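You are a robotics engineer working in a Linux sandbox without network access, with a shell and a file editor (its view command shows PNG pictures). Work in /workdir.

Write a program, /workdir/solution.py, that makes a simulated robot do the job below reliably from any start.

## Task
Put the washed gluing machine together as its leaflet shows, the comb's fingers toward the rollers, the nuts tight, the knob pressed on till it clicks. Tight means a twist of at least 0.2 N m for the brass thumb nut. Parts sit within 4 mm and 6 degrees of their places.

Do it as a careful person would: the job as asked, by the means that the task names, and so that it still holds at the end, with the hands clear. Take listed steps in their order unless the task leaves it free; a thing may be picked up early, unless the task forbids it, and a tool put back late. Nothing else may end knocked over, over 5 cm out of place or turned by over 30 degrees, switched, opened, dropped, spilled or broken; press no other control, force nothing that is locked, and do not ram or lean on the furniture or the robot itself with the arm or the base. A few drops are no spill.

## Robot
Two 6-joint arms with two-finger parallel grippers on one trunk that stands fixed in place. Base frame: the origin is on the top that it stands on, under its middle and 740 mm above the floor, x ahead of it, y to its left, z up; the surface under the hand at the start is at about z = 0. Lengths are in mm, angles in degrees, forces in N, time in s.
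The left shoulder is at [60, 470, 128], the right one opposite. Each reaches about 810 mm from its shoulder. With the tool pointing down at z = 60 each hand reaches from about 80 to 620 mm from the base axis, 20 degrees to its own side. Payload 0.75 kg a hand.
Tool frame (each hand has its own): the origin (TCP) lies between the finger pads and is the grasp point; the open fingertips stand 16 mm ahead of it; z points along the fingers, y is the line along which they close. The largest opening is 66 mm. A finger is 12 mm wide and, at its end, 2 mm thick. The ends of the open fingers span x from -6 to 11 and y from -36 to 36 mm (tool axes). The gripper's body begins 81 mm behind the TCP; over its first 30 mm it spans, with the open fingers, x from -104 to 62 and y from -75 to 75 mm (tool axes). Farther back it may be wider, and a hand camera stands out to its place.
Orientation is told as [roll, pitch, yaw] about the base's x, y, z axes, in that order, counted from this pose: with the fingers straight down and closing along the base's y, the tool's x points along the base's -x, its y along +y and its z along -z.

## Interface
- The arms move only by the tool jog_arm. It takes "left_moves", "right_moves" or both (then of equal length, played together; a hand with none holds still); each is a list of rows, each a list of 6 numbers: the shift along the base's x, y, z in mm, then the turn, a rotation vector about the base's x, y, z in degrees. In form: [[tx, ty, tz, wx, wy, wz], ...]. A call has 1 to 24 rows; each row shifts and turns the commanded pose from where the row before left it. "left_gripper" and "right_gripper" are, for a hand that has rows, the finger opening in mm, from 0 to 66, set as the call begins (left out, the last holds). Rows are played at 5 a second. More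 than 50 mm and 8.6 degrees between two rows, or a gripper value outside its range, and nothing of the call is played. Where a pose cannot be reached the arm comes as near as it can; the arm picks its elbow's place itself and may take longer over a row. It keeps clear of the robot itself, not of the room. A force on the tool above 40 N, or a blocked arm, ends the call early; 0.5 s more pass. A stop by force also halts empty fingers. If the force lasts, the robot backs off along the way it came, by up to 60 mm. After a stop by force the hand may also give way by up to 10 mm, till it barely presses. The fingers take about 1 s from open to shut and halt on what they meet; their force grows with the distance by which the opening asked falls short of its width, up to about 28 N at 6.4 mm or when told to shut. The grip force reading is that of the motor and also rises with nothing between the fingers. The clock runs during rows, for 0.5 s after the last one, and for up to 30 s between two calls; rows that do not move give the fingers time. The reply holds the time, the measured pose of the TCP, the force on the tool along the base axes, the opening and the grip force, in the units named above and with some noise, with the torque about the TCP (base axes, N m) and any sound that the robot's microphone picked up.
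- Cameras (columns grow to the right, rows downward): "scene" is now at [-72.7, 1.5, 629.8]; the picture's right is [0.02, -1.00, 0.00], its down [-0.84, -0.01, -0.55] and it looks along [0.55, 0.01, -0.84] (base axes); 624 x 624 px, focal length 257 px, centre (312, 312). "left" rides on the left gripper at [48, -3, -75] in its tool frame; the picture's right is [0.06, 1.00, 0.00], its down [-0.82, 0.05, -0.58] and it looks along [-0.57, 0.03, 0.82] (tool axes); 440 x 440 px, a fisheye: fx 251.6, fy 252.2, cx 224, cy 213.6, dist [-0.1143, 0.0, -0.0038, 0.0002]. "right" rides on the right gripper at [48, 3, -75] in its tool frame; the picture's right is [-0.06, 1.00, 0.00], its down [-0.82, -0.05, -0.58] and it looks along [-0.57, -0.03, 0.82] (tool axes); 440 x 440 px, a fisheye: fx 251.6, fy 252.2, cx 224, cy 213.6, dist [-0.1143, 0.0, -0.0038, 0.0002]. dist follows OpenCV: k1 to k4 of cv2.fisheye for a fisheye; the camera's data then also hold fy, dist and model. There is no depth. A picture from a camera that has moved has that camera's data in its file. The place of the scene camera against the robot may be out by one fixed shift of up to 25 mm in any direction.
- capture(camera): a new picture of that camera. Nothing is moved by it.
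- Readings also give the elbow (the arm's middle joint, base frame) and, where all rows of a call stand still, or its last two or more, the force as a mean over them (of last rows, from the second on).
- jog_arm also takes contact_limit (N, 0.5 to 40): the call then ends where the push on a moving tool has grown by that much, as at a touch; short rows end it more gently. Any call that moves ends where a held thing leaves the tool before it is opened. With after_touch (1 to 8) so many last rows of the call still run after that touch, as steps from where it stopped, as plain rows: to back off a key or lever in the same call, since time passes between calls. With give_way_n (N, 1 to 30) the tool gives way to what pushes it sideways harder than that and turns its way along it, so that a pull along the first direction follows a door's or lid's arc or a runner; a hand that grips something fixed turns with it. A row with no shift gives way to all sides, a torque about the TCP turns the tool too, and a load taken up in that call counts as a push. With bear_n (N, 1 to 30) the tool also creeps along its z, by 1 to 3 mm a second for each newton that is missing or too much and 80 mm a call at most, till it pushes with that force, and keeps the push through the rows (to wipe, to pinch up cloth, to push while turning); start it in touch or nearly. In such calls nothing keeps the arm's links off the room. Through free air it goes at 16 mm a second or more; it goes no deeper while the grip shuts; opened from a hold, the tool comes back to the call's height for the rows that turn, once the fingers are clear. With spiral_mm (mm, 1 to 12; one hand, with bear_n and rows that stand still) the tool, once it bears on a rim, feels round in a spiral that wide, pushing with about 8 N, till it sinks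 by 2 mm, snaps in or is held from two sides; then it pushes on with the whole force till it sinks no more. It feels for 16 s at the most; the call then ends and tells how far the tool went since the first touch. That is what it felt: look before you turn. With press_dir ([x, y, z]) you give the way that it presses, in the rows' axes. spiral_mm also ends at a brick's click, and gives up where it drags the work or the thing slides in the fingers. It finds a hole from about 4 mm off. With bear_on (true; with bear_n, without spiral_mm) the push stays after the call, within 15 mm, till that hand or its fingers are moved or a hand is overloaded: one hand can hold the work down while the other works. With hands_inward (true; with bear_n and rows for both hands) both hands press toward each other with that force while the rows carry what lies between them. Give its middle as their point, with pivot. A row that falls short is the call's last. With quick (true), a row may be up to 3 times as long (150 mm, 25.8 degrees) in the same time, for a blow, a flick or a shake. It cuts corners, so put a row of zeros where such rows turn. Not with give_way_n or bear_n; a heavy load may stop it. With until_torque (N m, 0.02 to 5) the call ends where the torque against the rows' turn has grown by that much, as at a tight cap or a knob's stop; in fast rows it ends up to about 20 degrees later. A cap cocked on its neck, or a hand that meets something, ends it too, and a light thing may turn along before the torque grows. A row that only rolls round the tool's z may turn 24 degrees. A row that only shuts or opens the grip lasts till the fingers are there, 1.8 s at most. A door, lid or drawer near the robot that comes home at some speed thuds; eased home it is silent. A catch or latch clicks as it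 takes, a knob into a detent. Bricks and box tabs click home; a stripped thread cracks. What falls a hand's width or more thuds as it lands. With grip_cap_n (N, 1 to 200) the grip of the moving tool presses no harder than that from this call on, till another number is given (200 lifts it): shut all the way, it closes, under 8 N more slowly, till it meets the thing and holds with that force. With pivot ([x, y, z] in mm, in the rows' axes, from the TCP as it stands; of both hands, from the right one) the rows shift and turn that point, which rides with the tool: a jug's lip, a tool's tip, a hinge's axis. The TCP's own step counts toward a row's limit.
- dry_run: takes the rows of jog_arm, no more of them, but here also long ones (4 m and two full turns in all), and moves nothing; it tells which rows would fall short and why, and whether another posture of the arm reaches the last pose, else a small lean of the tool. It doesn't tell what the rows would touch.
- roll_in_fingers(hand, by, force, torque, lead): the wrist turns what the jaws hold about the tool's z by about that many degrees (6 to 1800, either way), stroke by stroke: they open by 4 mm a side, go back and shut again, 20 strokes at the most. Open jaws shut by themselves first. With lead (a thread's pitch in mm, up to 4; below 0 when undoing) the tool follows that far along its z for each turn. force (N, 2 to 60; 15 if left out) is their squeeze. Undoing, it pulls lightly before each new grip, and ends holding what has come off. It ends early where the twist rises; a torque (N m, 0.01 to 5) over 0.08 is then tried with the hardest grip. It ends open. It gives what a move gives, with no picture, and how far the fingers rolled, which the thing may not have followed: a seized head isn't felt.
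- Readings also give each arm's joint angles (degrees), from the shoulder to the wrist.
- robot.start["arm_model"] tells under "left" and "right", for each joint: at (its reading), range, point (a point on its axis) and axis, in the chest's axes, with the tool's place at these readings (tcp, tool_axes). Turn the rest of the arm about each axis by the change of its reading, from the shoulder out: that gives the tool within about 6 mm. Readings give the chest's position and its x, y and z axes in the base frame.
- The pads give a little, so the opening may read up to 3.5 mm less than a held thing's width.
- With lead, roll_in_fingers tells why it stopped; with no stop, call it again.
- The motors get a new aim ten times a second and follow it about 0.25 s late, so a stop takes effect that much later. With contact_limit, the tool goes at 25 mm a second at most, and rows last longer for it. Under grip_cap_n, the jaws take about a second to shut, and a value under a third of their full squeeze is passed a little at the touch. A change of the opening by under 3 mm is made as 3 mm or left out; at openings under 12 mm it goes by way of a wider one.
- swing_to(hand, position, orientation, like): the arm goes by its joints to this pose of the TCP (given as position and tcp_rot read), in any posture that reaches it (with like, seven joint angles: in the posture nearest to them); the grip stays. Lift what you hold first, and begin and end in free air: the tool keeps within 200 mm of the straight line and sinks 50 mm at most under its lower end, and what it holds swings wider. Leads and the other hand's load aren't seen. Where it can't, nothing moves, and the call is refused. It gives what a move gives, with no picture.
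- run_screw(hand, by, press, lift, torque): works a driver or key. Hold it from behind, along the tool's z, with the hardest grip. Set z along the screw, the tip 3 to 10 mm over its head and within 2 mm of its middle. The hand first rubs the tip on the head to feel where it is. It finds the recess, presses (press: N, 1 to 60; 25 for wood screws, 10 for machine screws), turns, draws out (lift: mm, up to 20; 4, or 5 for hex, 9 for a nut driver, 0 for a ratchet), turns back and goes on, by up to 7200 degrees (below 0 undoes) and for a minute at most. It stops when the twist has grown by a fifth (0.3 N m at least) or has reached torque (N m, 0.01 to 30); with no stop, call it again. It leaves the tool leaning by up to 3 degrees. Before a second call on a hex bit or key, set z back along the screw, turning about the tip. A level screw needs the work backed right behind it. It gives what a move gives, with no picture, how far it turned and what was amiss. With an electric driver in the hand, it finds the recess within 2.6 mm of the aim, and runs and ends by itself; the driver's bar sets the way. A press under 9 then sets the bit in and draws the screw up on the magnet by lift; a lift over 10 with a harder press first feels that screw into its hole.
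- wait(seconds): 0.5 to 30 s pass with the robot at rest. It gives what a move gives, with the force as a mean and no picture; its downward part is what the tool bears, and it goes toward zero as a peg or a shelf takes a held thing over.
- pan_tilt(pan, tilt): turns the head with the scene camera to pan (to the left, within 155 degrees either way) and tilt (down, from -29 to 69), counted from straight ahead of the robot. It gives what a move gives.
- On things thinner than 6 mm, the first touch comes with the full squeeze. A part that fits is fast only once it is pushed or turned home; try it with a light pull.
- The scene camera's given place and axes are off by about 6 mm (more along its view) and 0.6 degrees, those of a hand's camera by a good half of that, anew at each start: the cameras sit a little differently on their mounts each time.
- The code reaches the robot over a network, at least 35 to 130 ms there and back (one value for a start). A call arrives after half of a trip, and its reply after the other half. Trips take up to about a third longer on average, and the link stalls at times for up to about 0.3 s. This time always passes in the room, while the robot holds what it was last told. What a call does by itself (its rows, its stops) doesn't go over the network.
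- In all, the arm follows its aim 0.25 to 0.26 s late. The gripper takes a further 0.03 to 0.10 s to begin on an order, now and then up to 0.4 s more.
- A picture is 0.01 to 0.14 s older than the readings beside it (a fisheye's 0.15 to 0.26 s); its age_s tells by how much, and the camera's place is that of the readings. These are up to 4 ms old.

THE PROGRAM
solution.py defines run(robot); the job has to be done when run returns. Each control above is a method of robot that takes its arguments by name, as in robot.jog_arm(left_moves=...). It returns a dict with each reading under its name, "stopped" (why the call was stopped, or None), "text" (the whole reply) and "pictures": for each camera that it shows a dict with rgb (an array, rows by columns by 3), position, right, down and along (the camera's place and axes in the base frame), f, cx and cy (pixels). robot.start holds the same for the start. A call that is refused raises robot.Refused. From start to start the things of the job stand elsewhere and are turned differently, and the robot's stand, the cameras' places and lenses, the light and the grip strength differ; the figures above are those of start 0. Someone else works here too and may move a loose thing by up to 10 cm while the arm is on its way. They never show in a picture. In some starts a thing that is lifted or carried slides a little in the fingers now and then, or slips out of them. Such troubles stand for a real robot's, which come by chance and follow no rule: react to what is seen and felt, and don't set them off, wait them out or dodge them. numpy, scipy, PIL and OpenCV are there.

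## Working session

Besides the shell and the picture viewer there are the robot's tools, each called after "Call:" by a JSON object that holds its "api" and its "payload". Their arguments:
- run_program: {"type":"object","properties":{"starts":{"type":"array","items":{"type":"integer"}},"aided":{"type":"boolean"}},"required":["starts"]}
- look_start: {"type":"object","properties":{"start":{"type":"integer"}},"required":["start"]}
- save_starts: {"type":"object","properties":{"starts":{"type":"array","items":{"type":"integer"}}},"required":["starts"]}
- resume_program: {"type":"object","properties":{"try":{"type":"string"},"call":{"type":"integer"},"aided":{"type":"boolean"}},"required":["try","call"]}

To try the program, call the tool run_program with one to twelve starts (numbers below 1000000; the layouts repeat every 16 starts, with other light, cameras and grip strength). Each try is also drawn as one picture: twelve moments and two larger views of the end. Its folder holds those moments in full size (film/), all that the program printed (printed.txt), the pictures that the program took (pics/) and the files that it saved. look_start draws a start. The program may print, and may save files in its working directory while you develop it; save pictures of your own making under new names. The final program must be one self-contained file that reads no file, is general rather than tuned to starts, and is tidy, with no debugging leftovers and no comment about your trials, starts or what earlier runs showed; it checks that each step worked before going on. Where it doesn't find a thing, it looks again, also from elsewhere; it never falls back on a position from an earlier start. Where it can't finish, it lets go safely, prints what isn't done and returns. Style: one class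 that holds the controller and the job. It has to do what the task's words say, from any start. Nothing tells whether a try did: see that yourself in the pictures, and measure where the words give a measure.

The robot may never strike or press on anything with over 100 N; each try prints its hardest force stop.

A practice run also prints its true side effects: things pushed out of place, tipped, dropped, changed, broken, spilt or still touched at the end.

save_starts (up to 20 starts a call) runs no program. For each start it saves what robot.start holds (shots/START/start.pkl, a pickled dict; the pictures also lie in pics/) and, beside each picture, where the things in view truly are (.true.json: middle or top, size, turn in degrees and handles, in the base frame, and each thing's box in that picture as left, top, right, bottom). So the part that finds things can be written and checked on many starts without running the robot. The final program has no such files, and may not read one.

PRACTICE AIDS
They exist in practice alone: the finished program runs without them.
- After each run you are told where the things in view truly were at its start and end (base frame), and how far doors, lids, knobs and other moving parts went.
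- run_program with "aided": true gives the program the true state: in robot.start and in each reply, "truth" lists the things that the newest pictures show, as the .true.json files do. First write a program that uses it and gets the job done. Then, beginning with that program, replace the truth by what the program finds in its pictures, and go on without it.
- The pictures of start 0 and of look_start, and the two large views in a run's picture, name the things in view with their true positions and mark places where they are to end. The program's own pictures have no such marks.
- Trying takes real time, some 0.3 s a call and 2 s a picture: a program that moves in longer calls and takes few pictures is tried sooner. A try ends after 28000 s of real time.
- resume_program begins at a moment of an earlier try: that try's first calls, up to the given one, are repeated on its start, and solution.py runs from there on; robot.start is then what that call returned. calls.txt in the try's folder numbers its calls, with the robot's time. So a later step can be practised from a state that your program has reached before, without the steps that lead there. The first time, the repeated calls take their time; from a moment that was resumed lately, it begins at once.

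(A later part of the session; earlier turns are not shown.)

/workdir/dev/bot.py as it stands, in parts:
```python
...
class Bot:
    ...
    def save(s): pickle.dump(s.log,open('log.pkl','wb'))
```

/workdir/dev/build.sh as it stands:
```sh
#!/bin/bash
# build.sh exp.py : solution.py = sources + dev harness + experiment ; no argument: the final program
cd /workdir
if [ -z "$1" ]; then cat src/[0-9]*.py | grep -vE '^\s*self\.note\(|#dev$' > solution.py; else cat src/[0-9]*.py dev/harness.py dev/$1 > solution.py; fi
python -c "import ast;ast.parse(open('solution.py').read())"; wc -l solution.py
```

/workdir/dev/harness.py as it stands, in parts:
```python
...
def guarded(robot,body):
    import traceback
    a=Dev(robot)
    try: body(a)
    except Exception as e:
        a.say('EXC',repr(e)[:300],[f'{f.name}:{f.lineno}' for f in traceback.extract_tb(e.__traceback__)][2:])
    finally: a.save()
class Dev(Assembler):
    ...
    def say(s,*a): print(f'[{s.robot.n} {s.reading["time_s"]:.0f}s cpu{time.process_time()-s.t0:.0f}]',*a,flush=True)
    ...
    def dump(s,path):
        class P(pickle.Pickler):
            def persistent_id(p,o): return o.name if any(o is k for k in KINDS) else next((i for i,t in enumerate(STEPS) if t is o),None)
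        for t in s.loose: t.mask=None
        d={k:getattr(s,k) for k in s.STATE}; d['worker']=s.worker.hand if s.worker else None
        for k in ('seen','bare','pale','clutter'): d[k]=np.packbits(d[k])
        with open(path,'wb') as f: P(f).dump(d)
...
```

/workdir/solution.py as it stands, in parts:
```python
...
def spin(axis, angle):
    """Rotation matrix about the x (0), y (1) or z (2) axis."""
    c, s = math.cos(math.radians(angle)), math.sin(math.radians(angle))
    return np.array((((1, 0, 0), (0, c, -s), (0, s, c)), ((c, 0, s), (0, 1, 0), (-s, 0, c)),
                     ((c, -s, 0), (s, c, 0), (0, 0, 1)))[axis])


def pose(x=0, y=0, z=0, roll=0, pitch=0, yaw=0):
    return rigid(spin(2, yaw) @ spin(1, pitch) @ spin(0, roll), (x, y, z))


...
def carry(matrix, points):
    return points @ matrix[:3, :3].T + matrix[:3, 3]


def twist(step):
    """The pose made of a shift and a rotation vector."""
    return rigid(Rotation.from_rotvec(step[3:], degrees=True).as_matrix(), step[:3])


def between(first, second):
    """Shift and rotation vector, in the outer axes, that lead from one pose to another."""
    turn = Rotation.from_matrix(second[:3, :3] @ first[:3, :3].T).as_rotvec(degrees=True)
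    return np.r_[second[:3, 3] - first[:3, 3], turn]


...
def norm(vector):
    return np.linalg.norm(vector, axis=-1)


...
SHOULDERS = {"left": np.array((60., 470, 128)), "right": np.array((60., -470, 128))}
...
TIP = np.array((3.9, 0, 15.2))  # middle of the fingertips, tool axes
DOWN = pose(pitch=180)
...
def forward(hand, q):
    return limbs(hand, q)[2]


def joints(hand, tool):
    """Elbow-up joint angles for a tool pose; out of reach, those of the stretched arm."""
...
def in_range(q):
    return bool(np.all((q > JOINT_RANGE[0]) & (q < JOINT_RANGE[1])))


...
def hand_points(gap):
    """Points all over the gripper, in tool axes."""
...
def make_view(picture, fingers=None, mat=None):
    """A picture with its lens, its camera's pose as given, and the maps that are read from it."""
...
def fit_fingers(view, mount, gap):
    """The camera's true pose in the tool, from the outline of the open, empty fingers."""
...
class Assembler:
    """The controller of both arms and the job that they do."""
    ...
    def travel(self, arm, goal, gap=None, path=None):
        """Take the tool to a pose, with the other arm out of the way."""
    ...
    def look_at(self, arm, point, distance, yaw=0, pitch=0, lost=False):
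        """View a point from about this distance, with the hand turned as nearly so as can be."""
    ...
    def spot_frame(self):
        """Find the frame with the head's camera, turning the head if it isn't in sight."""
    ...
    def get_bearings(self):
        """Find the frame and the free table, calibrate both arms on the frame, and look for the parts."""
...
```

```bash
cd /workdir; cat src/10_geometry.py src/20_models.py
```

```text
"""Put the gluing machine together with two soft arms and their cameras.

Lengths are in mm and angles in degrees.  Poses are 4 x 4 matrices; "world" is the robot's base
frame, "machine" has its origin on the table under the middle slots, x to the rear, y to the left.
"""
import contextlib
import functools
import itertools
import math
from types import SimpleNamespace as Record

import cv2
import numpy as np
from scipy.spatial.transform import Rotation

AXES = np.eye(3)
Setback = RuntimeError  # a step did not go as planned and has to be taken up again


# ---------------------------------------------------------------------------------- poses

def rigid(rotation, at=(0, 0, 0)):
    matrix = np.eye(4)
    matrix[:3, :3], matrix[:3, 3] = rotation, at
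    return matrix


def spin(axis, angle):
    """Rotation matrix about the x (0), y (1) or z (2) axis."""
    c, s = math.cos(math.radians(angle)), math.sin(math.radians(angle))
    return np.array((((1, 0, 0), (0, c, -s), (0, s, c)), ((c, 0, s), (0, 1, 0), (-s, 0, c)),
                     ((c, -s, 0), (s, c, 0), (0, 0, 1)))[axis])


def pose(x=0, y=0, z=0, roll=0, pitch=0, yaw=0):
    return rigid(spin(2, yaw) @ spin(1, pitch) @ spin(0, roll), (x, y, z))


def inverse(matrix):
    return rigid(matrix[:3, :3].T, -matrix[:3, 3] @ matrix[:3, :3])


def carry(matrix, points):
    return points @ matrix[:3, :3].T + matrix[:3, 3]


def twist(step):
    """The pose made of a shift and a rotation vector."""
    return rigid(Rotation.from_rotvec(step[3:], degrees=True).as_matrix(), step[:3])


def between(first, second):
    """Shift and rotation vector, in the outer axes, that lead from one pose to another."""
    turn = Rotation.from_matrix(second[:3, :3] @ first[:3, :3].T).as_rotvec(degrees=True)
    return np.r_[second[:3, 3] - first[:3, 3], turn]


def moved(matrix, step):
    """The pose shifted, and turned about its own origin, in the outer axes."""
    return rigid(twist(step)[:3, :3] @ matrix[:3, :3], matrix[:3, 3] + step[:3])


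def lifted(matrix, height):
    return rigid(matrix[:3, :3], matrix[:3, 3] + (0, 0, height))


def norm(vector):
    return np.linalg.norm(vector, axis=-1)


def unit(vector):
    return vector / norm(vector)[..., None]


def spread(sigmas, rotation=AXES):
    """Covariance of a small pose change whose deviations are given along the rotation's axes."""
    both = np.kron(np.eye(2), rotation)
    return both @ np.diag(np.square(sigmas)) @ both.T


# ---------------------------------------------------------------------------------- the arms

SHOULDERS = {"left": np.array((60., 470, 128)), "right": np.array((60., -470, 128))}
UPPER_ARM, FOREARM, HAND = 305.94, 300.0, 199.8
UPPER_CORNERS = np.array(((-22, 40, 0), (-22, -40, 0)))  # of the housing at the upper arm's bend
JOINT_RANGE = np.array(((-135, -62, 14, -100, 14, -168), (135, 78, 150, 100, 121, 168)))
AIM_RANGE = JOINT_RANGE + np.array(((-5,), (5,)))
FRICTION = np.array((0.28, 0.55, 0.42, 0.12, 0.15, 0.28))  # how far each joint trails its aim
SOFTNESS = np.array((0.72, 0.22, 0.22, 0.75, 0.5, 0.6))  # and how far it gives, per N m
TIP = np.array((3.9, 0, 15.2))  # middle of the fingertips, tool axes
DOWN = pose(pitch=180)


def limbs(hand, q):
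    """Elbow, wrist and tool pose at these joint angles."""
    upper = spin(2, q[0]) @ spin(1, q[1])
    fore = upper @ spin(1, q[2])
    elbow = SHOULDERS[hand] + UPPER_ARM * upper[:, 2]
    wrist = elbow + FOREARM * fore[:, 2]
    rotation = fore @ spin(2, q[3]) @ spin(1, q[4]) @ spin(2, q[5])
    return elbow, wrist, rigid(rotation, wrist + HAND * rotation[:, 2])


def forward(hand, q):
    return limbs(hand, q)[2]


def joints(hand, tool):
    """Elbow-up joint angles for a tool pose; out of reach, those of the stretched arm."""
    x, y, z = tool[:3, 3] - HAND * tool[:3, 2] - SHOULDERS[hand]
    cosine = (x * x + y * y + z * z - UPPER_ARM ** 2 - FOREARM ** 2) / (2 * UPPER_ARM * FOREARM)
    bend = math.acos(min(max(cosine, -1), 1))
    lean = math.atan2(math.hypot(x, y), z) - math.atan2(
        FOREARM * math.sin(bend), UPPER_ARM + FOREARM * math.cos(bend))
    arm = np.degrees((math.atan2(y, x), lean, bend))
    m = (spin(2, arm[0]) @ spin(1, arm[1] + arm[2])).T @ tool[:3, :3]
    return np.r_[arm, np.degrees((math.atan2(m[1, 2], m[0, 2]), math.acos(min(m[2, 2], 1)),
                                  math.atan2(m[2, 1], -m[2, 0])))]


def in_rows(hand, start, end):
    """Joint angles on the way to the end, in steps that are short enough for a row."""
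    step = between(forward(hand, start), forward(hand, end))
    turn = norm(step[3:]) / (8.2 if norm(step[:3]) > 1e-6 else 23)
    return np.linspace(start, end, int(max(norm(step[:3]) / 46, turn)) + 2)[1:]


def giving(hand, q, point, force):
    """How far beyond these joint angles the aims must lie for a point of the tool to push with a force."""
    levers = [carry(forward(hand, q + step), point) - carry(forward(hand, q), point) for step in 0.01 * np.eye(6)]
    return SOFTNESS * (np.array(levers) @ force) / math.radians(0.01) / 1000


def in_range(q):
    return bool(np.all((q > JOINT_RANGE[0]) & (q < JOINT_RANGE[1])))


def confined(q, limits):
    """Joint angles brought within limits; an arm that is stretched too far keeps its direction."""
    return np.clip(q + max(limits[0, 2] - q[2], 0) * np.array((0, -0.5, 1, 0, -0.5, 0)), *limits)


def flexed(q, errors):
    """True joint angles from the motors' readings: offsets plus give under the hand's weight."""
    a, b, c, d = np.radians((q[1], q[1] + q[2], q[3], q[4]))
    weight = (0, math.sin(a) + math.sin(b), math.sin(b), -math.sin(b) * math.sin(c) * math.sin(d),
              math.sin(b) * math.cos(c) * math.cos(d) + math.cos(b) * math.sin(d), 0)
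    return q + errors[:6] + errors[6:12] * weight


def finger_section(z, gap):
    """Corners of one finger's cross-section at this z of the tool."""
    back = TIP[2] - z
    near = np.interp(back, (0, 59, 67), (8.7, 20.5, 31.5))
    inner, outer = gap / 2 + 0.1 * back, gap / 2 + min(2.1 + 0.44 * back, 28)
    far = max(-1 - 0.366 * back, -28)
    return np.array(((far, inner, z), (near, inner, z), (near, outer, z), (far, outer, z)))


def grid(*spans, step):
    """Points on the surface of a box."""
    ticks = [np.linspace(a, b, int((b - a) / step) + 2) for a, b in spans]
    points = np.stack(np.meshgrid(*ticks), -1).reshape(-1, len(spans))
    return points[(np.abs(points[..., None] - np.array(spans)) < 1e-6).any((1, 2))]


HAND_BODY = np.vstack([grid(*box, step=7) for box in (
    ((-24, 26), (-76, 76), (-116, -74)), ((-105, -56), (-23, 23), (-138, -96)),
    ((33, 63), (-14, 14), (-98, -66)))] + [grid((-40, 40), (-35, 35), (-235, -116), step=14)])


@functools.lru_cache(None)
def hand_points(gap):
    """Points all over the gripper, in tool axes."""
    points = [HAND_BODY]
    for z in np.r_[TIP[2] + 0.5, 13:-12:-4, -12:-82:-7]:
        (x0, y0, _), _, (x1, y1, _), _ = finger_section(z, gap)
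        ring = grid((x0, x1), (y0, y1), step=3.5 if z > -12 else 6)
        points += [np.c_[ring * (1, side), np.full(len(ring), z)] for side in (1, -1)]
    return np.vstack(points)


# ---------------------------------------------------------------------------------- shapes

def across(axis):
    return [a for a in range(3) if a != axis]


def circle(rod, level, count):
    """Points and tangents on a rod's rim; a rod is (axis, a, b, low, high, radius)."""
    axis, a, b, _, _, radius = rod
    u, v = AXES[across(axis)]
    turn = (np.arange(count)[:, None] + 0.5) * 2 * np.pi / count
    return ((a + radius * np.cos(turn)) * u + (b + radius * np.sin(turn)) * v + level * AXES[axis],
            np.cos(turn) * v - np.sin(turn) * u)


def line(start, end, step):
    count = max(round(norm(end - start) / step), 1)
    return (start + np.outer((np.arange(count) + 0.5) / count, end - start),
            np.tile(unit(end - start), (count, 1)))


def inside(shape, points):
    def within(rod):
        axis, a, b, low, high, radius = rod
        return ((norm(points[:, across(axis)] - (a, b)) < radius)
                & (points[:, axis] > low) & (points[:, axis] < high))

    solid = ((points[:, None] > shape.boxes[..., 0])
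             & (points[:, None] < shape.boxes[..., 1])).all(2).any(1)
    for rod in shape.rods:
        solid |= within(rod)
    for rod in shape.holes:
        solid &= ~within(rod)
    return solid


def make_shape(boxes=(), rods=(), holes=(), lines=(), step=1.5):
    """A solid of boxes and rods less bored holes, with its sharp edges and its convex pieces."""
    def ordered(rod):
        return (*rod[:3], *sorted(rod[3:5]), rod[5])

    def chunks(low, high):
        ticks = np.linspace(low, high, int((high - low) / 45) + 2)
        return list(zip(ticks, ticks[1:]))

    shape = Record(boxes=np.sort(np.reshape(boxes, (-1, 3, 2)).astype(float)), step=step, pieces=[],
                   rods=[ordered(rod) for rod in rods], holes=[ordered(rod) for rod in holes])
    edges = [line(np.array(a, float), np.array(b, float), step) for a, b in lines]
    for box in shape.boxes:
        corners = np.array(list(itertools.product(*box)))
        edges += [line(a, b, step) for a, b in itertools.combinations(corners, 2)
                  if np.count_nonzero(a != b) == 1]
        shape.pieces += [np.array(list(itertools.product(*spans)))
                         for spans in itertools.product(*(chunks(*span) for span in box))]
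    for rod in shape.rods + shape.holes:
        edges += [circle(rod, end, max(round(6.3 * rod[5] / step), 8)) for end in rod[3:5]]
    for rod in shape.rods:
        shape.pieces += [np.vstack([circle(rod, end, 16)[0] for end in ends])
                         for ends in chunks(*rod[3:5])]
    points, tangents = map(np.vstack, zip(*edges))
    u = unit(np.cross(tangents, (0.53, 0.31, 0.79)))
    v = np.cross(tangents, u)
    filled = sum(inside(shape, points + 0.25 * (math.cos(t) * u + math.sin(t) * v)).astype(int)
                 for t in np.arange(16) * np.pi / 8)
    sharp = (filled % 16 > 0) & (np.abs(filled - 8) > 1)
    shape.points, shape.tangents = points[sharp], tangents[sharp]
    return shape


def outline(shape, eye):
    """Edge points and tangents of a shape, with the rods' contours as seen from the eye."""
    edges = [(shape.points, shape.tangents)]
    for axis, a, b, low, high, radius in shape.rods:
        u, v = AXES[across(axis)]
        da, db = eye @ u - a, eye @ v - b
        for side in (1, -1):
            turn = math.atan2(db, da) + side * math.acos(min(radius / math.hypot(da, db), 1))
            foot = (a + radius * math.cos(turn)) * u + (b + radius * math.sin(turn)) * v
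            edges.append(line(foot + low * AXES[axis], foot + high * AXES[axis], shape.step))
    return map(np.vstack, zip(*edges))


def hidden(shape, eye, points, shrink=0.15):
    """Which points the shape hides from the eye."""
    ray = points - eye
    ray[np.abs(ray) < 1e-9] = 1e-9
    mask = np.zeros(len(points), bool)
    for box in shape.boxes:
        near, far = (box[:, 0] + shrink - eye) / ray, (box[:, 1] - shrink - eye) / ray
        enter, leave = np.minimum(near, far).max(1), np.maximum(near, far).min(1)
        mask |= (enter < leave) & (enter < 1) & (leave > 0)
    for axis, a, b, low, high, radius in shape.rods:
        flat, offset = ray[:, across(axis)], eye[across(axis)] - (a, b)
        square, mixed = (flat * flat).sum(1), flat @ offset
        root = np.sqrt(np.maximum(mixed ** 2 - square * (offset @ offset - (radius - shrink) ** 2), 0))
        near, far = (np.array([[low + shrink], [high - shrink]]) - eye[axis]) / ray[:, axis]
        enter = np.maximum((-mixed - root) / square, np.minimum(near, far))
        leave = np.minimum((root - mixed) / square, np.maximum(near, far))
        mask |= (enter < leave) & (enter < 1) & (leave > 0)
    return mask


# ---------------------------------------------------------------------------------- the machine

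SIDES = (1, -1)
PLATE = ((-62, -49.6, 74), (-49.6, -42.4, 56), (-42.4, -34, 74), (-34, -12.6, 111),
         (-12.6, 12.6, 36), (12.6, 34, 111), (34, 37.4, 74), (37.4, 46.6, 48),
         (46.6, 62, 74))  # a side plate's columns: from x, to x, top
FOOT = (72, 125, 8)  # half the depth and width of the frame's foot, and its height
SIDE_PLATES = make_shape([(a, b, 95 * side, 105 * side, FOOT[2], top) for side in SIDES for a, b, top in PLATE],
                         [(2, x, 100 * side, 111, 133.5, 3) for side in SIDES for x in (-25, 25)])
FRAME = make_shape([((-FOOT[0], FOOT[0]), (-FOOT[1], FOOT[1]), (0, FOOT[2])), *SIDE_PLATES.boxes],
                   SIDE_PLATES.rods, step=2.5)
LABEL = make_shape([(-65, -51, -32, 32, 7, 8)])  # on the foot, and of much the same colour as brass


def make_kind(name, colour, count, shape, plan, rests, grips, flips=(), axis=None, play=(1.5, 1, 1),
              trim=None, stands=None, falls=()):
    """A sort of part.  Its own axes are those of the machine when it is in place.

    The plan is its rough width and length from above.  A rest is its height, roll and pitch as it is
    laid out, and the play is how far these may be off; the stands are the rests in which it may be
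    set down, and the falls those in which it may land.  Flips, and turns about the axis, leave the
    part as it was.  The trim is the colour of its thin pieces, and how far along it they reach.
    """
    turns = [np.eye(4)]
    if axis is not None:
        turns = [rigid(spin(axis, angle)) for angle in range(0, 360, 15)]
    for flip in flips:
        turns += [rigid(spin(flip, 180)) @ turn for turn in turns]
    coats = [(colour, shape.pieces)]
    if trim:
        thin = [np.sort(np.ptp(piece, axis=0))[1] < 17 and np.abs(piece[:, 1]).max() < trim[1]
                for piece in shape.pieces]
        coats = [(tint, [piece for piece, flag in zip(shape.pieces, thin) if flag == wanted])
                 for tint, wanted in ((colour, False), (trim[0], True))]
    rests, stands, falls = ([pose(0, 0, *rest) for rest in group] for group in (rests, stands or rests, falls))
    return Record(name=name, coats=coats, count=count, shape=shape, plan=plan, grips=grips, holds=None,
                  rests=rests, stands=stands, falls=falls, play=play, axis=axis, turns=turns,
                  cloud=np.unique(np.vstack(shape.pieces + [shape.points[::4]]).round(1), axis=0))


def grip(point, closing, width, cost=0, bite=0):
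    """The fingertips reach to a point of a part, or a bite beyond it, and close along this direction."""
    return Record(point=point, closing=closing, width=width, cost=cost, bite=bite)


def block(half, grooves):
    """A bearing or a spacer: a core between two flanges, grooved for the shafts."""
    return make_shape(
        [(-12, 12, -5.85, 5.85, -half, half)] + [(-16, 16, 5.85 * s, 9.5 * s, -half, half) for s in SIDES],
        holes=[(1, 0, half * end, -9.5, 9.5, 5.6) for end in grooves],
        lines=[((5.6 * s, -9.5, half * end), (5.6 * s, 9.5, half * end)) for s in SIDES for end in grooves])


def roller(body, shaft, collars, right_end=-112):
    return make_shape(rods=[(1, 0, 0, -70, 70, body), (1, 0, 0, right_end, -70, shaft), (1, 0, 0, 70, 112, shaft)]
                      + [(1, 0, 0, *collar) for collar in collars], step=2)


X, Y, Z = AXES
BEARING = make_kind(
    "bearing", "yellow", 4, block(8, (1,)), (28, 22), [(8, 0, 0), (8, 180, 0)],
    [grip((0, 0, 0), Y, 19), grip((0, 0, -2.6), Y, 19), grip((0, 0, 0), X, 32, 8)], (2,),
    stands=[(8, 0, 0), (8, 180, 0), (16, 0, 90)], falls=[(16, 0, 90), (9.5, 90, 0)])
SPACER = make_kind(
    "spacer", "pale", 2, block(21, SIDES), (30, 24), [(21, 0, 0)],
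    [grip((0, 0, 9), Y, 19), grip((0, 0, 9), X, 32, 8)], (0, 2), falls=[(16, 0, 90), (9.5, 90, 0)])
CAP = make_kind(
    "cap bar", "black", 2,
    make_shape([(-35, 35, -9, 9, -6, 6)], holes=[(2, 25 * s, 0, -6, 6, 4) for s in SIDES]),
    (70, 18), [(6, 0, 0)], [grip((0, 0, 0), Y, 18, bite=1), grip((0, 0, 0), Z, 12, 8)], (0, 2),
    stands=[(6, 0, 0), (13.5, 45, 0)], falls=[(9, 90, 0)])
NUT = make_kind(
    "nut", "yellow", 4,
    make_shape(rods=[(2, 0, 0, -3.5, 6.5, 12.45), (2, 0, 0, -6.5, -3.5, 7)], holes=[(2, 0, 0, -6.5, 6.5, 3.6)]),
    (24, 24), [(6.5, 0, 0)], [grip((0, 0, -2.5), Y, 25.5), grip((0, 0, 1.5), Y, 25.5, 6)], axis=2,
    stands=[(6.5, 0, 0), (12.5, 90, 0)], falls=[(6.5, 180, 0), (12.5, 90, 0)])
PAN = make_kind(
    "pan", "pale", 1,
    make_shape([(-34, 34, -80, 80, -14, -12)] + [(32 * s, 34 * s, -80, 80, -12, 14) for s in SIDES]
               + [(-32, 32, 78 * s, 80 * s, -12, 14) for s in SIDES], step=2.5),
    (70, 160), [(14, 0, 0)], [grip((33, 0, 0), X, 2)], (2,))
PAN.coats = [("pale", [grid((-34, 34), (-80, 80), (14, 14), step=80)])]  # its outside mirrors the mat
BRASS = make_kind(
    "brass roller", "yellow", 1, roller(25.8, 5, ((86, 90, 8.2), (-90, -86, 8.2), (-114, -112, 8.2)), -128),
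    (52, 140), [(38, 0, 0)], [grip((0, 0, 0), X, 52, bite=5)], axis=1, play=(5, 2, 1), trim=("shaft", 200),
    stands=[(26, 0, 0)], falls=[(26, 0, 0)])
STUB = make_shape(rods=BRASS.shape.rods[-1:] + [(1, 0, 0, -128, -114, 5)], step=1)  # its end for the knob
RUBBER = make_kind(
    "rubber roller", "black", 1, roller(16, 5, ((86, 90, 8.2), (-90, -86, 8.2))),
    (32, 140), [(28, 0, 0)], [grip((0, 0, 0), X, 32, bite=5)], (2,), axis=1, play=(5, 2, 1), trim=("shaft", 200),
    stands=[(16, 0, 0)], falls=[(16, 0, 0)])
STEEL = make_kind(
    "steel roller", "mirror", 1, roller(15, 4, ((90.3, 94.2, 7.3), (-94.2, -90.3, 7.3))),
    (30, 140), [(27, 0, 0)], [grip((0, 0, 0), X, 30, bite=3)], (2,), axis=1, play=(5, 2, 1), trim=("shaft", 200),
    stands=[(15, 0, 0)], falls=[(15, 0, 0)])
BLADES = (-54, -27, 27, 54)  # where the comb has its fingers
COMB = make_kind(
    "comb", "mirror", 1,
    make_shape([(-2.65, 2.65, -111, 111, -11, 11)] + [(-6.3, 6.3, 90.2 * s, 93.5 * s, -11, 11) for s in SIDES]
               + [(2.65, 25, y - 3, y + 3, 1, 3) for y in BLADES], step=2),
    (5, 222), [(13, 0, 0), (24, 0, 0), (10, 0, -90), (15, 0, 44), (18, 0, 130)],
    [grip((0, 0, -2), X, 5.3), grip((10, 0, 2), Y, 60, 25, bite=2), grip((0, 0, 0), Z, 22, 8, bite=1.5)],
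    play=(6, 3, 10), trim=("blade", 80),
    stands=[(11, 0, 0), (6.3, 0, -90)], falls=[(11, 180, 0)])
KNOB = make_kind(
    "knob", "black", 1, make_shape(rods=[(1, 0, 0, -14, 14, 20.5)], holes=[(1, 0, 0, 0, 14, 6.2)]),
    (40, 28), [(31, 0, 0)], [grip((0, 0, 0), X, 41, bite=3)], axis=1, play=(3, 3, 1),
    stands=[(20.5, 0, 0)], falls=[(20.5, 0, 0), (14, 90, 0)])
ENDED = (BRASS, KNOB)  # these look much the same either way round, and fit only one way
KINDS = (BRASS, RUBBER, STEEL, PAN, COMB, KNOB, CAP, SPACER, BEARING, NUT)


def make_step(kind, seat, gates, past=4, rub=False, back=Z, nudge=(0, 0, 0), drop=0, room=0, slack=3,
              lean=(0, 57)):
    """A part and its seat in the machine.

    It goes in against 'back' and may catch at the gates, so far short of its seat; it is through
    one when it is seen 'past' it, and some parts may be rubbed through.  Once in, it is nudged by
    so much.  Where the hand has no room at the seat it is let go 'drop' short of it, give or take
    the slack; the hand's pose is planned 'room' above it, leaning by an angle in the span 'lean'.
    """
    hover = max(gates[0] + 25, 155 - seat[2, 3]) if back[2] else gates[0] + 20
    return Record(kind=kind, seat=seat, gate=gates[0], gates=gates, back=back, hover=hover, past=past, rub=rub,
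                  nudge=np.array(nudge), drop=drop, room=room, lean=lean, slack=slack, misses=0)


TIGHT = 0.2  # N m, for a nut
STROKE = 160  # the wrist turns a nut from so far on one side to so far on the other
NUT_PAD = TIP - (3, 0, 0)  # a nut has to be held near the tool's axis
STEPS = (  # in the leaflet's order
    [make_step(BEARING, pose(0, 100 * s, 44), [75], nudge=(0, 4 * s, 0), drop=6, room=8, slack=4.5) for s in SIDES]
    + [make_step(PAN, pose(0, 0, 22), [8], past=3, drop=1, room=4),
       make_step(BRASS, pose(0, 0, 52), [8.2], past=3, rub=True, slack=5.5),
       make_step(COMB, pose(-46, 0, 67), [18], rub=True),
       make_step(STEEL, pose(42, 0, 52), [29.3], rub=True, drop=14, room=33, slack=7)]
    + [make_step(SPACER, pose(0, 100 * s, 73), [59], nudge=(0, 4 * s, 0)) for s in SIDES]
    + [make_step(RUBBER, pose(0, 0, 94), [8.2], past=3, rub=True, slack=5.5)]
    + [make_step(BEARING, pose(0, 100 * s, 102, roll=180), [17]) for s in SIDES]
    + [make_step(CAP, pose(0, 100 * s, 117), [22.5, 10], rub=True) for s in SIDES]
    + [make_step(NUT, pose(x, 100 * s, 129.5), [11.5], past=1.6, lean=(0, 3)) for s in SIDES for x in (25, -25)]
    + [make_step(KNOB, pose(0, -127, 52), [15], back=-Y, lean=(25, 57))])
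```

```bash
cd /workdir; ls dev; grep -l dry_run dev/*.py runs/*/solution.py 2>/dev/null | head; cat dev/lib.py dev/v.py dev/ed.py dev/f.sh dev/nn.sh
```

```text
__pycache__
ba.py
bot.py
build.sh
cam.py
core.py
e_drop.py
e_end.py
e_id.py
e_ins.py
e_job.py
e_k4.py
e_knob.py
e_knob2.py
e_knob3.py
e_nut.py
e_nut2.py
e_nut3.py
e_res.py
e_survey.py
e_truth.py
ed.py
ed1.py
eng.py
f.sh
fit_finger.py
fit_frame.py
fit_kin.py
fit_knob.py
fit_parts.py
fit_parts2.py
fit_parts3.py
fit_stiff.py
frame4.pkl
harness.py
init_frame.py
kin.py
lib.py
mk.py
mont.py
n.sh
nn.sh
p1.py
p2.py
p3.py
p4.py
p5.py
p6.py
r_check.py
r_drop.py
resume.txt
t1.py
t10.py
t2.py
t3.py
t4.py
t5.py
t6.py
t7.py
t8.py
t9.py
t_31.py
t_bias.py
t_bias2.py
t_bore.py
t_c.py
t_col.py
t_comb.py
t_comb2.py
t_det.py
t_det2.py
t_fing.py
t_frame.py
t_grip.py
t_held.py
t_held2.py
t_id.py
t_id2.py
t_id3.py
t_id4.py
t_knob.py
t_lab.py
t_light.py
t_nutr.py
t_pics.py
t_plan.py
t_plan2.py
t_plan3.py
t_plan4.py
t_plan5.py
t_plan6.py
t_plank.py
t_prof.py
t_s11.py
t_seat.py
t_track.py
t_wall.py
t_wall2.py
t_wall3.py
t_wall4.py
t_way.py
t_way2.py
t_way3.py
t_way4.py
t_wide.py
t_x.py
truth.py
v.py
views4.pkl
vp.py
"""dev: load the sources as one module namespace"""
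import glob, sys, pickle, types
def source(): return ''.join(open(f).read() for f in sorted(glob.glob('/workdir/src/[0-9]*.py')))
open('/workdir/dev/core.py','w').write(source())
sys.path.insert(0,'/workdir/dev')
from core import *
from mont import mont
np.set_printoptions(precision=2,suppress=True,linewidth=170,floatmode='fixed')
def show(view,items=(),sc=2,gamma=0.75,mask=None,others=()):
    rgb=view.rgb.copy()
    if mask is not None: rgb[~mask]=rgb[~mask]*0.6+np.array([0,0,70])
    im=cv2.resize((255*(rgb/255.)**gamma).clip(0,255).astype(np.uint8),None,fx=sc,fy=sc,interpolation=cv2.INTER_CUBIC)
    items=list(items)
    for k,(sh,T) in enumerate(items):
        P,_=in_sight(view,sh,T,items[:k]+items[k+1:]+list(others))
        for u,v in ((project(view,P)+.5)*sc-.5).round().astype(int):
            if 0<=v<im.shape[0]-1 and 0<=u<im.shape[1]-1: im[v:v+1+(sc>2.4),u:u+1+(sc>2.4)]=[(0,255,255),(0,0,255),(255,0,255),(255,0,0)][k%4]
    return im
def read_pose(r,h): 
    return pose(*r[h+'_position'],*r[h+'_tcp_rot'])@DOWN
def load(run):
    D=pickle.load(open(f'/workdir/runs/{run}/log.pkl','rb'))
    if D['log'] and 'pic' not in D['log'][0]:
        f=open(f'/workdir/runs/{run}/pics.pkl','rb')
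        for l in D['log']: l['pic']=pickle.load(f)
    return D
def view_of(l):
    v=make_view(l['pic']); v.pose=l['pose']; v.free=np.unpackbits(l['free'])[:v.free.size].reshape(v.free.shape)>0; v.tool=l['tool']; v.machine=l['machine']; paint(v); return v
PAL=np.array([(0,0,160),(0,200,255),(0,130,0),(255,220,0),(170,110,50),(255,0,0),(0,0,0),(100,100,130),(240,240,240)],np.uint8)
KIND={k.name:k for k in KINDS}
"""v.py run 'idx list' [scale cols crop]: looks with overlays"""
from lib import *
run=sys.argv[1]; D=load(run); idx=eval(sys.argv[2]); sc=float(sys.argv[3]) if len(sys.argv)>3 else 1.5; cols=int(sys.argv[4]) if len(sys.argv)>4 else 3
crop=eval(sys.argv[5]) if len(sys.argv)>5 else (0,330,0,440); plain=len(sys.argv)>6
ims=[]
for i in idx:
    l=D['log'][i]; v=view_of(l); items=[]
    if l['held']: items.append((KIND[l['held'][0]].shape,l['tool']@l.get('grasp',l['held'][1])))
    items+=[(FRAME,l['machine'])]+[(KIND[n].shape,l['machine']@T) for n,T in l.get('fitted',[])]
    items+=[(KIND[n].shape,T) for n,T,q in l.get('found',[])]
    im=show(v,[] if plain else items,sc); r0,r1,c0,c1=[int(c*sc) for c in crop]; ims.append(im[r0:r1,c0:c1])
mont(ims,cols,'/tmp/a.png',[f"{i} {D['log'][i]['tag']}" for i in idx])
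def sub(name, old, new, count=1):
    import glob
    path=glob.glob(f'/workdir/src/{name}*.py')[0]
    s=open(path).read()
    assert s.count(old)>=1, (path, old[:80])
    assert count==0 or s.count(old)==1, ('ambiguous', path, old[:80])
    open(path,'w').write(s.replace(old,new))
def cut(name, start, end, new):
    """replace from the line holding start up to (not including) the line holding end"""
    import glob
    path=glob.glob(f'/workdir/src/{name}*.py')[0]
    s=open(path).read()
    a=s.index(start); b=s.index(end,a+1) if end else len(s)
    open(path,'w').write(s[:a]+new+s[b:])
f () 
{ 
    awk "/===== $2 /{p=1} /DONE $(($2+1)) /{p=0} p" ../runs/$1/notes.txt | grep -E "$3" | sed -E 's/^\[[0-9]+ //; s/ +/ /g; s/ do:[0-9]+//; s/\[0.00 0.00 0.00\] //' | cut -c1-${5:-150} | head -${4:-12};
    echo
}
#!/bin/bash
# nn.sh run from to regex count
awk -v a=$2 -v b=$3 '{match($0,/L[0-9]+\]/); n=substr($0,RSTART+1,RLENGTH-2)+0; if(n>=a&&n<=b) print}' /workdir/runs/$1/notes.txt | grep -E "$4" | sed -E 's/^\[[0-9]+ //; s/ +/ /g; s/ (do|fetch|approach|act|free_hands|search):[0-9]+.*//' | cut -c1-${6:-130} | head -${5:-14}
```

```bash
cd /workdir; cat src/35_detect.py
```

```text
# ---------------------------------------------------------------------------------- finding parts

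def seeds(view, kind, centre, radius):
    """Places and headings where, seen from above, a patch has the colour and the size of a kind."""
    def box(image, size):
        return cv2.boxFilter(image, -1, tuple(int(side / cell) | 1 for side in size[::-1]),
                             normalize=False, borderType=cv2.BORDER_CONSTANT)

    cell, plan = 2, np.array(kind.plan)
    half = int((radius + plan.max() / 2) / cell) + 8
    rows, columns = (np.indices((2 * half + 1,) * 2) - half) * cell
    points = np.stack((rows + centre[0], columns + centre[1], 0 * rows + kind.rests[0][2, 3]), -1)
    top = sample(EVIDENCE[kind.coats[0][0]][view.rest], project(view, points))
    best, heading = np.full(top.shape, -1.), np.zeros(top.shape)
    near, far = np.maximum(plan, 24) + 12, np.maximum(plan, 24) + 24
    inner, gap, outer = (box(np.ones((201, 201)), size)[100, 100] for size in (plan, near, far))
    for yaw in np.arange(0, 180, max(45 * plan.min() / plan.max(), 2)):
        turn = cv2.getRotationMatrix2D((half, half), -yaw, 1)
        turned = cv2.warpAffine(top, turn, top.shape)
        alike = np.maximum(turned, 0)
        score = box(turned, plan) / inner - (box(alike, far) - box(alike, near)) / (outer - gap)
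        score = cv2.warpAffine(score, turn, top.shape, flags=cv2.INTER_LINEAR | cv2.WARP_INVERSE_MAP)
        heading[score > best] = yaw
        best = np.maximum(best, score)
    best[np.hypot(rows, columns) > radius] = -1
    found = []
    while best.max() > 0.2 and len(found) < kind.count + 3:
        peak = np.unravel_index(best.argmax(), best.shape)
        found.append((points[peak], heading[peak]))
        offsets = (points - points[peak]) @ spin(2, heading[peak])
        best[(np.abs(offsets[..., :2]) < 0.3 * plan + 16).all(-1)] = -1
    return found


def tint_match(view, kind, place, radius):
    """How much a part's silhouette covers of its colours, for each shift of up to so many pixels."""
    seen, total = inverse(view.pose) @ place, 0
    for colour, pieces in kind.coats:
        pieces = [pixels(view, carry(seen, piece)) for piece in pieces]
        low, high = np.vstack(pieces).min(0).astype(int) - 1, np.vstack(pieces).max(0).astype(int) + 2
        mask = fill((high - low)[::-1], [piece - low for piece in pieces])
        tints = cv2.warpAffine(view.rest, np.c_[np.eye(2), radius - low], high - low + 2 * radius,
                               flags=cv2.INTER_NEAREST)
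        total += cv2.matchTemplate(EVIDENCE[colour][tints], np.float32(mask), cv2.TM_CCORR)
    return total


def tilt(kind, place, other):
    """By what angle a part stands differently in two poses, whatever its heading."""
    ups = np.array([place[2, :3] @ turn[:3, :3] for turn in kind.turns])
    if kind.axis is None:
        return math.degrees(math.acos(np.clip((ups @ other[2, :3]).max(), -1, 1)))
    slopes = np.arccos(np.clip(np.r_[other[2, kind.axis], ups[:, kind.axis]], -1, 1))
    return math.degrees(np.abs(slopes[1:] - slopes[0]).min())


def floor(view, point):
    """The height of what is under a point: the frame's foot or the table."""
    return FOOT[2] * (np.abs(carry(inverse(view.machine), point)[:2]) < FOOT[:2]).all()


def at_rest(view, kind, place):
    """Whether a part lies as it was laid out, or flat on the floor, and not on some other thing."""
    height = place[2, 3] - floor(view, place[:3, 3])
    return any(abs(height - rest[2, 3]) < kind.play[0] + 2 and tilt(kind, place, rest) < 3 + 2 * max(kind.play[1:])
               for rest in kind.rests + kind.falls)


def rest_doubt(view, kind, place, shift=4, turn=6, most=10):
    height, roll, pitch = np.minimum(kind.play if at_rest(view, kind, place) else (6, 10, 10), most)
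    return spread((shift, shift, height, roll, pitch, turn), spin(2, heading_of(place)))


def heading_of(place):
    x, y = place[:2, 1] if abs(place[2, 1]) < 0.7 else place[:2, 0]
    return math.degrees(math.atan2(-x, y))


def blades_shown(view, place):
    """The share of a comb's brass blades that shows where it should."""
    points = np.array(list(itertools.product((5, 8, 12, 16, 20, 23), np.add.outer(BLADES, (-2, 2)).flat, (1, 3))))
    points = points[~hidden(COMB.shape, carry(inverse(place), view.pose[:3, 3]), points, 0.01)]
    tints = sample(view.tints, project(view, carry(place, points)))
    return np.isin(tints, (YELLOW, WOOD)).sum() / (np.count_nonzero(tints) + 8)


def judge(view, kind, fit):
    """Rate a fitted part: its merit against rivals for the same pixels, and its quality by itself."""
    fit.kind, fit.mask = kind, silhouette(view, kind.shape, fit.pose)
    scale = view.focal[0] / norm(fit.pose[:3, 3] - view.pose[:3, 3])
    near, far = (cv2.dilate(np.uint8(fit.mask), disc(int(k + k * scale))) > 0 for k in (2, 4))
    inner, ring = (EVIDENCE[kind.coats[0][0]][view.tints[mask & view.open]] for mask in (fit.mask, far & ~near))
    cloud, total = carry(fit.pose, kind.cloud), tint_match(view, kind, fit.pose, 0).item()
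    framed, lowest = np.mean(sample(view.open | view.covered, project(view, cloud))), cloud[:, 2].min()
    fit.shown, fit.inner = len(inner) / max(fit.mask.sum(), 1) * framed, total / (len(inner) + 1)
    fit.merit = ((fit.score - 0.3) * fit.length + total / (4 + 4 * scale)) * np.clip(1.25 + lowest / 20, 0.5, 1)
    fit.quality = fit.score + min(fit.inner, 0.9) - np.maximum(ring, 0).sum() / (len(ring) + 1)
    if kind is COMB and blades_shown(view, fit.pose) < 0.36:
        fit.quality -= 0.3
    if not at_rest(view, kind, fit.pose):
        fit.merit *= 0.85
        fit.quality -= 0.1 + max(lowest - 18, 0) / max(kind.plan)
    fit.scale = scale
    return fit


def slid(view, kind, place, reach, others):
    """A part's pose slid on its level, by up to so many mm, to where it suits the view best; and how well."""
    radius = min(int(view.focal[0] / norm(place[:3, 3] - view.pose[:3, 3]) * reach) + 2, MARGIN)
    shift, score = best_shift(edge_match(view, kind.shape, place, radius, others)
                              + tint_match(view, kind, place, radius) / 4)
    return shifted(view, place, shift, level=True), score


def track(view, kind, place, others):
    """The fit of a part that was last seen in this pose."""
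    start, _ = slid(view, kind, place, 6, others)
    return judge(view, kind, fit_edges(view, kind.shape, start, rest_doubt(view, kind, start, 3, 4, 3), others))


def match(view, kind, rests, point, yaw, others):
    """The best fit of a kind of part near a seed, in one of these rests."""
    length, fits = max(kind.plan), []
    for rest in rests:
        rest = lifted(rest, floor(view, point))
        spot = on_level(view, project(view, point), rest[2, 3]) if length < 100 else point
        swings = range(0, 180, 15) if length < 50 else (-3, 0, 3)
        if kind.axis is not None and abs(rest[2, kind.axis]) > 0.9:
            swings = (0,)
        alike = any(np.allclose(rest @ turn, pose(yaw=180) @ rest) for turn in kind.turns)
        for end in (0,) if alike else (0, 180):
            starts = [slid(view, kind, pose(*spot[:2], yaw=yaw + swing + end) @ rest, 5 + length / 9, others)
                      for swing in swings]
            for start, _ in sorted(starts, key=lambda pair: -pair[1])[:1 + (len(starts) > 3)]:
                fit = fit_edges(view, kind.shape, start, rest_doubt(view, kind, start), others,
                                (6, 4, 3, 2.5) if length > 100 else (4, 3, 2.5))
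                fits.append(judge(view, kind, fit))
    return max(fits, key=lambda fit: fit.merit)


def propped(view, fit, others):
    """Improve the fit of a part that may have come to lie on other things, higher up or aslant."""
    kind, wide = fit.kind, spread((6, 6, 10, 10, 10, 6))
    for _ in range(5 * (fit.score < 0.6 and fit.quality > 0.5)):
        fits = [fit]
        for rise, slope, lean, yaw in ((0, 0, 0, 0), (15, 0, 0, 0), (35, 0, 0, 0), (8, 12, 0, 0), (8, -12, 0, 0),
                                       (0, 0, 25, 0), (0, 0, -25, 0), (0, 0, 0, 7), (0, 0, 0, -7), (0, 0, 0, 180)):
            start = moved(fit.pose @ pose(yaw=yaw), np.r_[0, 0, 0, spin(2, heading_of(fit.pose)) @ (slope, lean, 0)])
            start[:3, 3] = on_level(view, project(view, start[:3, 3]), start[2, 3] + rise)
            start, _ = slid(view, kind, start, 5 + max(kind.plan) / 9, others)
            fits.append(judge(view, kind, fit_edges(view, kind.shape, start, wide, others, (8, 6, 4, 2.5))))
        fit = max(fits, key=lambda other: other.merit)
        if fit.merit < 1.01 * fits[0].merit:
            break
    return fit


def clash(first, second, fallen):
    """Whether two fits claim the same pixels.  A fallen part may lie on one of another colour."""
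    colours = {fit.kind.coats[0][0].replace("mirror", "pale") for fit in (first, second)}
    if len(colours) > 1 and {first.kind.name, second.kind.name} & fallen:
        return False
    return (first.mask & second.mask).sum() > 0.4 * min(first.mask.sum(), second.mask.sum())


def find_parts(view, kinds, centre, radius, others, fallen, known=()):
    """The parts that a view shows round a place: known ones, and any of these kinds.

    The other things are the frame and what is fitted to it.  Parts of the kinds that have fallen may
    lie in any way, also on the frame's foot or on another part.
    """
    frame, *fitted = (silhouette(view, shape, place, 2) for shape, place in others)
    if fallen:
        frame = (silhouette(view, SIDE_PLATES, view.machine, 2) & (view.tints == RED)
                 | silhouette(view, LABEL, view.machine, 2))
    view.covered = np.any([frame, view.walled] + fitted, 0)
    view.open = view.free & ~view.covered
    view.rest = np.uint8(view.tints * view.open)
    fits = [track(view, part.kind, part.pose, others) for part in known]
    for kind in kinds:
        rests = kind.rests
        if kind.name in fallen:
            rests = [lifted(rest, height) for rest in rests + kind.falls for height in (0, 9)]
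        matches = [match(view, kind, rests, *seed, others) for seed in seeds(view, kind, centre, radius)]
        fits += [propped(view, fit, others) for fit in matches] if kind.name in fallen else matches
    found = []
    for fit in sorted(fits, key=lambda fit: -fit.merit):
        sunk = inside(FRAME, carry(inverse(view.machine) @ lifted(fit.pose, 3), fit.kind.cloud)).mean()
        if fit.quality > 1 and fit.shown > 0.5 and sunk < 0.1 and not any(clash(fit, other, fallen) for other in found):
            found.append(fit)
    return found


def bore_shown(view, place):
    """Whether the knob's face in view bears out its pose (1) or the reverse (-1); 0 if no face shows."""
    eye = carry(inverse(place), view.pose[:3, 3])
    if abs(eye[1]) - 14 < 0.2 * norm(eye):
        return 0
    end, bright = np.sign(eye[1]), view.rgb.sum(2) + 10
    rings = [np.vstack([circle((1, 0, 0, 0, 0, radius), 14 * end, 16)[0] for radius in radii])
             for radii in ((1, 2.5, 4), (9, 12, 15))]
    hub, rim = (np.median(sample(bright, project(view, carry(place, ring)))) for ring in rings)
    return end if hub < 0.8 * rim else -end


def stub_shown(view, place):
    """How much better the brass roller's stub shows where its pose has it than at the other end."""
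    ends = place, place @ pose(yaw=180)
    fits = [fit_edges(view, STUB, end, spread((1, 1, 1, 0.1, 0.1, 0.1)), [(BRASS.shape, other)], (2.5,))
            for end, other in (ends, ends[::-1])]
    return sum(sign * (fit.score - 0.33) * min(fit.length / 12, 1) for sign, fit in zip(SIDES, fits))


def fit_held(view, kind, grasp, width, others):
    """How a part sits in the fingers, which may have let it slide or swing since it sat so."""
    def refine(slip):
        guess = view.tool @ pose(*TIP) @ slip @ pose(*-TIP) @ grasp
        lever = np.eye(6)
        lever[:3, 3:] = np.radians(np.cross(AXES, carry(view.tool, TIP) - guess[:3, 3]))
        fit = fit_edges(view, kind.shape, guess, lever @ doubt @ lever.T, others)
        fit.merit = fit.score + (0.8 * (blades_shown(view, fit.pose) - 0.7) if kind is COMB else 0)
        return fit

    doubt = spread((2, 0.8, 2, 1 if width > 10 else 4, 4, 1), view.tool[:3, :3])
    fit = refine(np.eye(4))
    if fit.length > 30 and fit.merit < 0.62:
        fits = [refine(pose(x, 0, z, pitch=k * (6 if kind is COMB else 12)))
                for x, z, k in itertools.product((-5, 0, 5), (-5, 0, 5), range(-2, 3))]
        fit = max([fit] + [other for other in fits if other.length > 0.7 * fit.length
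                           and other.merit > max(fit.merit, 0.45) + 0.1], key=lambda other: other.merit)
    return nearest(kind, inverse(view.tool) @ fit.pose, grasp) if fit.score > 0.35 else grasp, fit


def colour_shown(view, kind, place, others):
    """How much of a part's colour there is where other things leave it in sight, from -1 to 1."""
    colour, pieces = kind.coats[0]
    points = carry(place, np.vstack([piece.mean(0) + share * (piece - piece.mean(0))
                                     for piece in pieces for share in (0.2, 0.4, 0.6, 0.75, 0.85)]))
    for other, where in others:
        back = inverse(where)
        points = points[~hidden(other, carry(back, view.pose[:3, 3]), carry(back, points), 0)]
    tints = sample(view.tints, project(view, points))
    return EVIDENCE[colour][tints].sum() / (np.count_nonzero(tints) + 2)


def fit_seated(view, step, place, others):
    """Where a part truly is that should sit at this place; None if it isn't seen there."""
    fits = [fit_edges(view, step.kind.shape, moved(place, np.r_[short * step.back, 0, 0, 0]),
                      spread((1, 2, 3, 2, 2, 1)), others) for short in (0, 6, 12, 18)]
    for fit in fits:
        fit.colour = colour_shown(view, step.kind, fit.pose, others)
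        fit.merit = (fit.score + fit.colour / 2 + 0.15 * (fit is fits[0])) * (fit.length > 0.7 * fits[0].length)
    fit = max(fits, key=lambda fit: fit.merit)
    view.seated = fits  #dev
    return nearest(step.kind, fit.pose, place) if fit.merit > 0.52 else None
```

```bash
cd /workdir/dev; cp ../solution.py /workdir/solution_final_ctx11.py; cat > e_dry.py <<'EOF'
def body(a):
    rng=np.random.default_rng(1); out=[]
    for arm in a.arms:
        view = make_view(a.robot.start["pictures"][arm.hand]); arm.mat = view.mat
        arm.mount = fit_fingers(view, arm.given, a.robot.start[arm.hand + "_finger_gap"])
    a.spot_frame()
    a.survey=lambda *k: None
    Assembler.get_bearings(a)
    arm=a.arms[0]
    for ar in a.arms:
        S=SHOULDERS[ar.hand]; side=-np.sign(S[1])
        for ang,yaw,dist in ((0,0,260),(45,45,240),(90,90,260),(20,180,240),(-30,0,260)):
            p=S*(1,1,0)+spin(2,side*ang)@X*130
            v=a.look_at(ar,p,dist,side*yaw); a.say('look',ar.hand,ang,v is not None,len(a.log)-1)
    a.travel(arm,pose(340,-400,200)@DOWN,38); a.save()
    t=time.time()
    while len(out)<1500 and time.time()-t<1500:
        r=rng.uniform(105,200); ang=rng.uniform(-20,100); z=rng.uniform(4,40)
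        p=SHOULDERS['right']*(1,1,0)+spin(2,ang)@X*r+z*Z
        tl=rng.uniform(0,1)**0.7*55; az=rng.uniform(0,360)
        T=twist(np.r_[0,0,0,spin(2,az)@X*tl])@pose(yaw=rng.uniform(0,360))@DOWN
        T[:3,3]=p-T[:3,:3]@TIP
        q=joints('right',T)
        if not in_range(q) or carry(T,hand_points(38))[:,2].min()<0: continue
        if norm(carry(T,hand_points(38))[:,:2]-SHOULDERS['right'][:2]).min()<60: continue
        qs=np.linspace(arm.aim,q,9)
        rows=[between(forward('right',x),forward('right',y)).tolist() for x,y in zip(qs,qs[1:])]
        try: txt=a.robot.dry_run(right_moves=rows)['text']
        except a.robot.Refused as e: txt='REF '+str(e)
        out.append((q,txt))
        if len(out)<6: print(r,q,txt)
    pickle.dump((arm.aim,out),open('dry.pkl','wb')); print(len(out),time.time()-t)
def run(robot): guarded(robot,body)
EOF
./build.sh e_dry.py
```

```text
2236 solution.py
```

Call:
{"api": "run_program", "payload": {"starts": [15], "aided": true}}

```text
start 15: the program ran to its end; ended at 342 s after 1540 calls; force stops 0; side effects: none; picture: runs/047_start15/film.png
truly, at the start (base frame, mm): glue pan middle [463.0, -14.0, 14.0], turned 80.0 degrees; bronze half bearing middle [393.0, -222.0, 8.0], turned -94.0 degrees; white spacer block middle [437.0, -305.0, 21.0], turned -47.0 degrees; bronze half bearing middle [326.0, -251.0, 8.0], turned -89.0 degrees; black cap bar middle [166.0, -11.0, 6.0], turned 154.0 degrees; bronze half bearing middle [328.0, -462.0, 8.0], turned -121.0 degrees; white spacer block middle [532.0, -407.0, 21.0], turned 76.0 degrees; bronze half bearing middle [298.0, -337.0, 8.0], turned -87.0 degrees; black cap bar middle [185.0, -309.0, 6.0], turned 145.0 degrees; brass glue roller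 middle [139.0, 206.0, 38.0], turned -176.0 degrees; rubber feed roller middle [208.0, 219.0, 28.0], turned -176.0 degrees; steel metering roller middle [268.0, 223.0, 27.0], turned -176.0 degrees; pick-off comb middle [363.0, 213.0, 11.0], turned 97.0 degrees; brass thumb nut middle [258.0, -548.0, 7.0], turned -73.0 degrees; brass thumb nut middle [85.0, -109.0, 7.0], turned -52.0 degrees; brass thumb nut middle [529.0, -327.0, 7.0], turned -52.0 degrees
truly, at the end (base frame, mm): glue pan middle [463.0, -14.0, 14.0], turned 80.0 degrees; bronze half bearing middle [393.0, -222.0, 8.0], turned -94.0 degrees; white spacer block middle [437.0, -305.0, 21.0], turned -47.0 degrees; bronze half bearing middle [326.0, -251.0, 8.0], turned -89.0 degrees; black cap bar middle [166.0, -11.0, 6.0], turned 154.0 degrees; bronze half bearing middle [328.0, -462.0, 8.0], turned -121.0 degrees; white spacer block middle [532.0, -407.0, 21.0], turned 76.0 degrees; bronze half bearing middle [298.0, -337.0, 8.0], turned -87.0 degrees; black cap bar middle [185.0, -309.0, 6.0], turned 145.0 degrees; brass glue roller middle [139.0, 206.0, 38.0], turned -176.0 degrees; rubber feed roller middle [208.0, 219.0, 28.0], turned -176.0 degrees; steel metering roller middle [268.0, 223.0, 27.0], turned -176.0 degrees; pick-off comb middle [363.0, 213.0, 11.0], turned 97.0 degrees; brass thumb nut middle [258.0, -548.0, 7.0], turned -73.0 degrees; brass thumb nut middle [85.0, -109.0, 7.0], turned -52.0 degrees; brass thumb nut middle [529.0, -327.0, 7.0], turned -52.0 degrees
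[21 57s cpu9] look right 0 True 8
[23 61s cpu9] look right 45 True 9
[25 64s cpu9] look right 90 True 10
[27 69s cpu10] look right 20 True 11
[27 69s cpu10] look right -30 False 11
[31 80s cpu10] look left 0 True 12
[33 83s cpu11] look left 45 True 13
[35 86s cpu11] look left 90 True 14
[37 92s cpu11] look left 20 True 15
[37 92s cpu12] look left -30 False 15
183.63174641294196 [  32.16  -12.86  141.77   -3.11   47.31 -159.54] every row is in reach
124.32824786423421 [ 38.60 -10.01 141.75 -17.70  65.43  55.38] every row is in reach
196.35743339805975 [ 42.36  -1.63 136.85  26.90  54.22  35.48] every row is in reach
161.32939671990698 [ 44.82   1.37 135.75 -27.10  69.26 149.46] every row is in reach
125.44572588048248 [  0.90  12.03 139.57  29.52  77.57 167.52] right hand would fall short: row 8 (row 8: the arm would meet the robot's body; short by 29.0 mm and 25.0 degrees; no clear posture reaches the last pose from here)
1500 217.99892139434814
```

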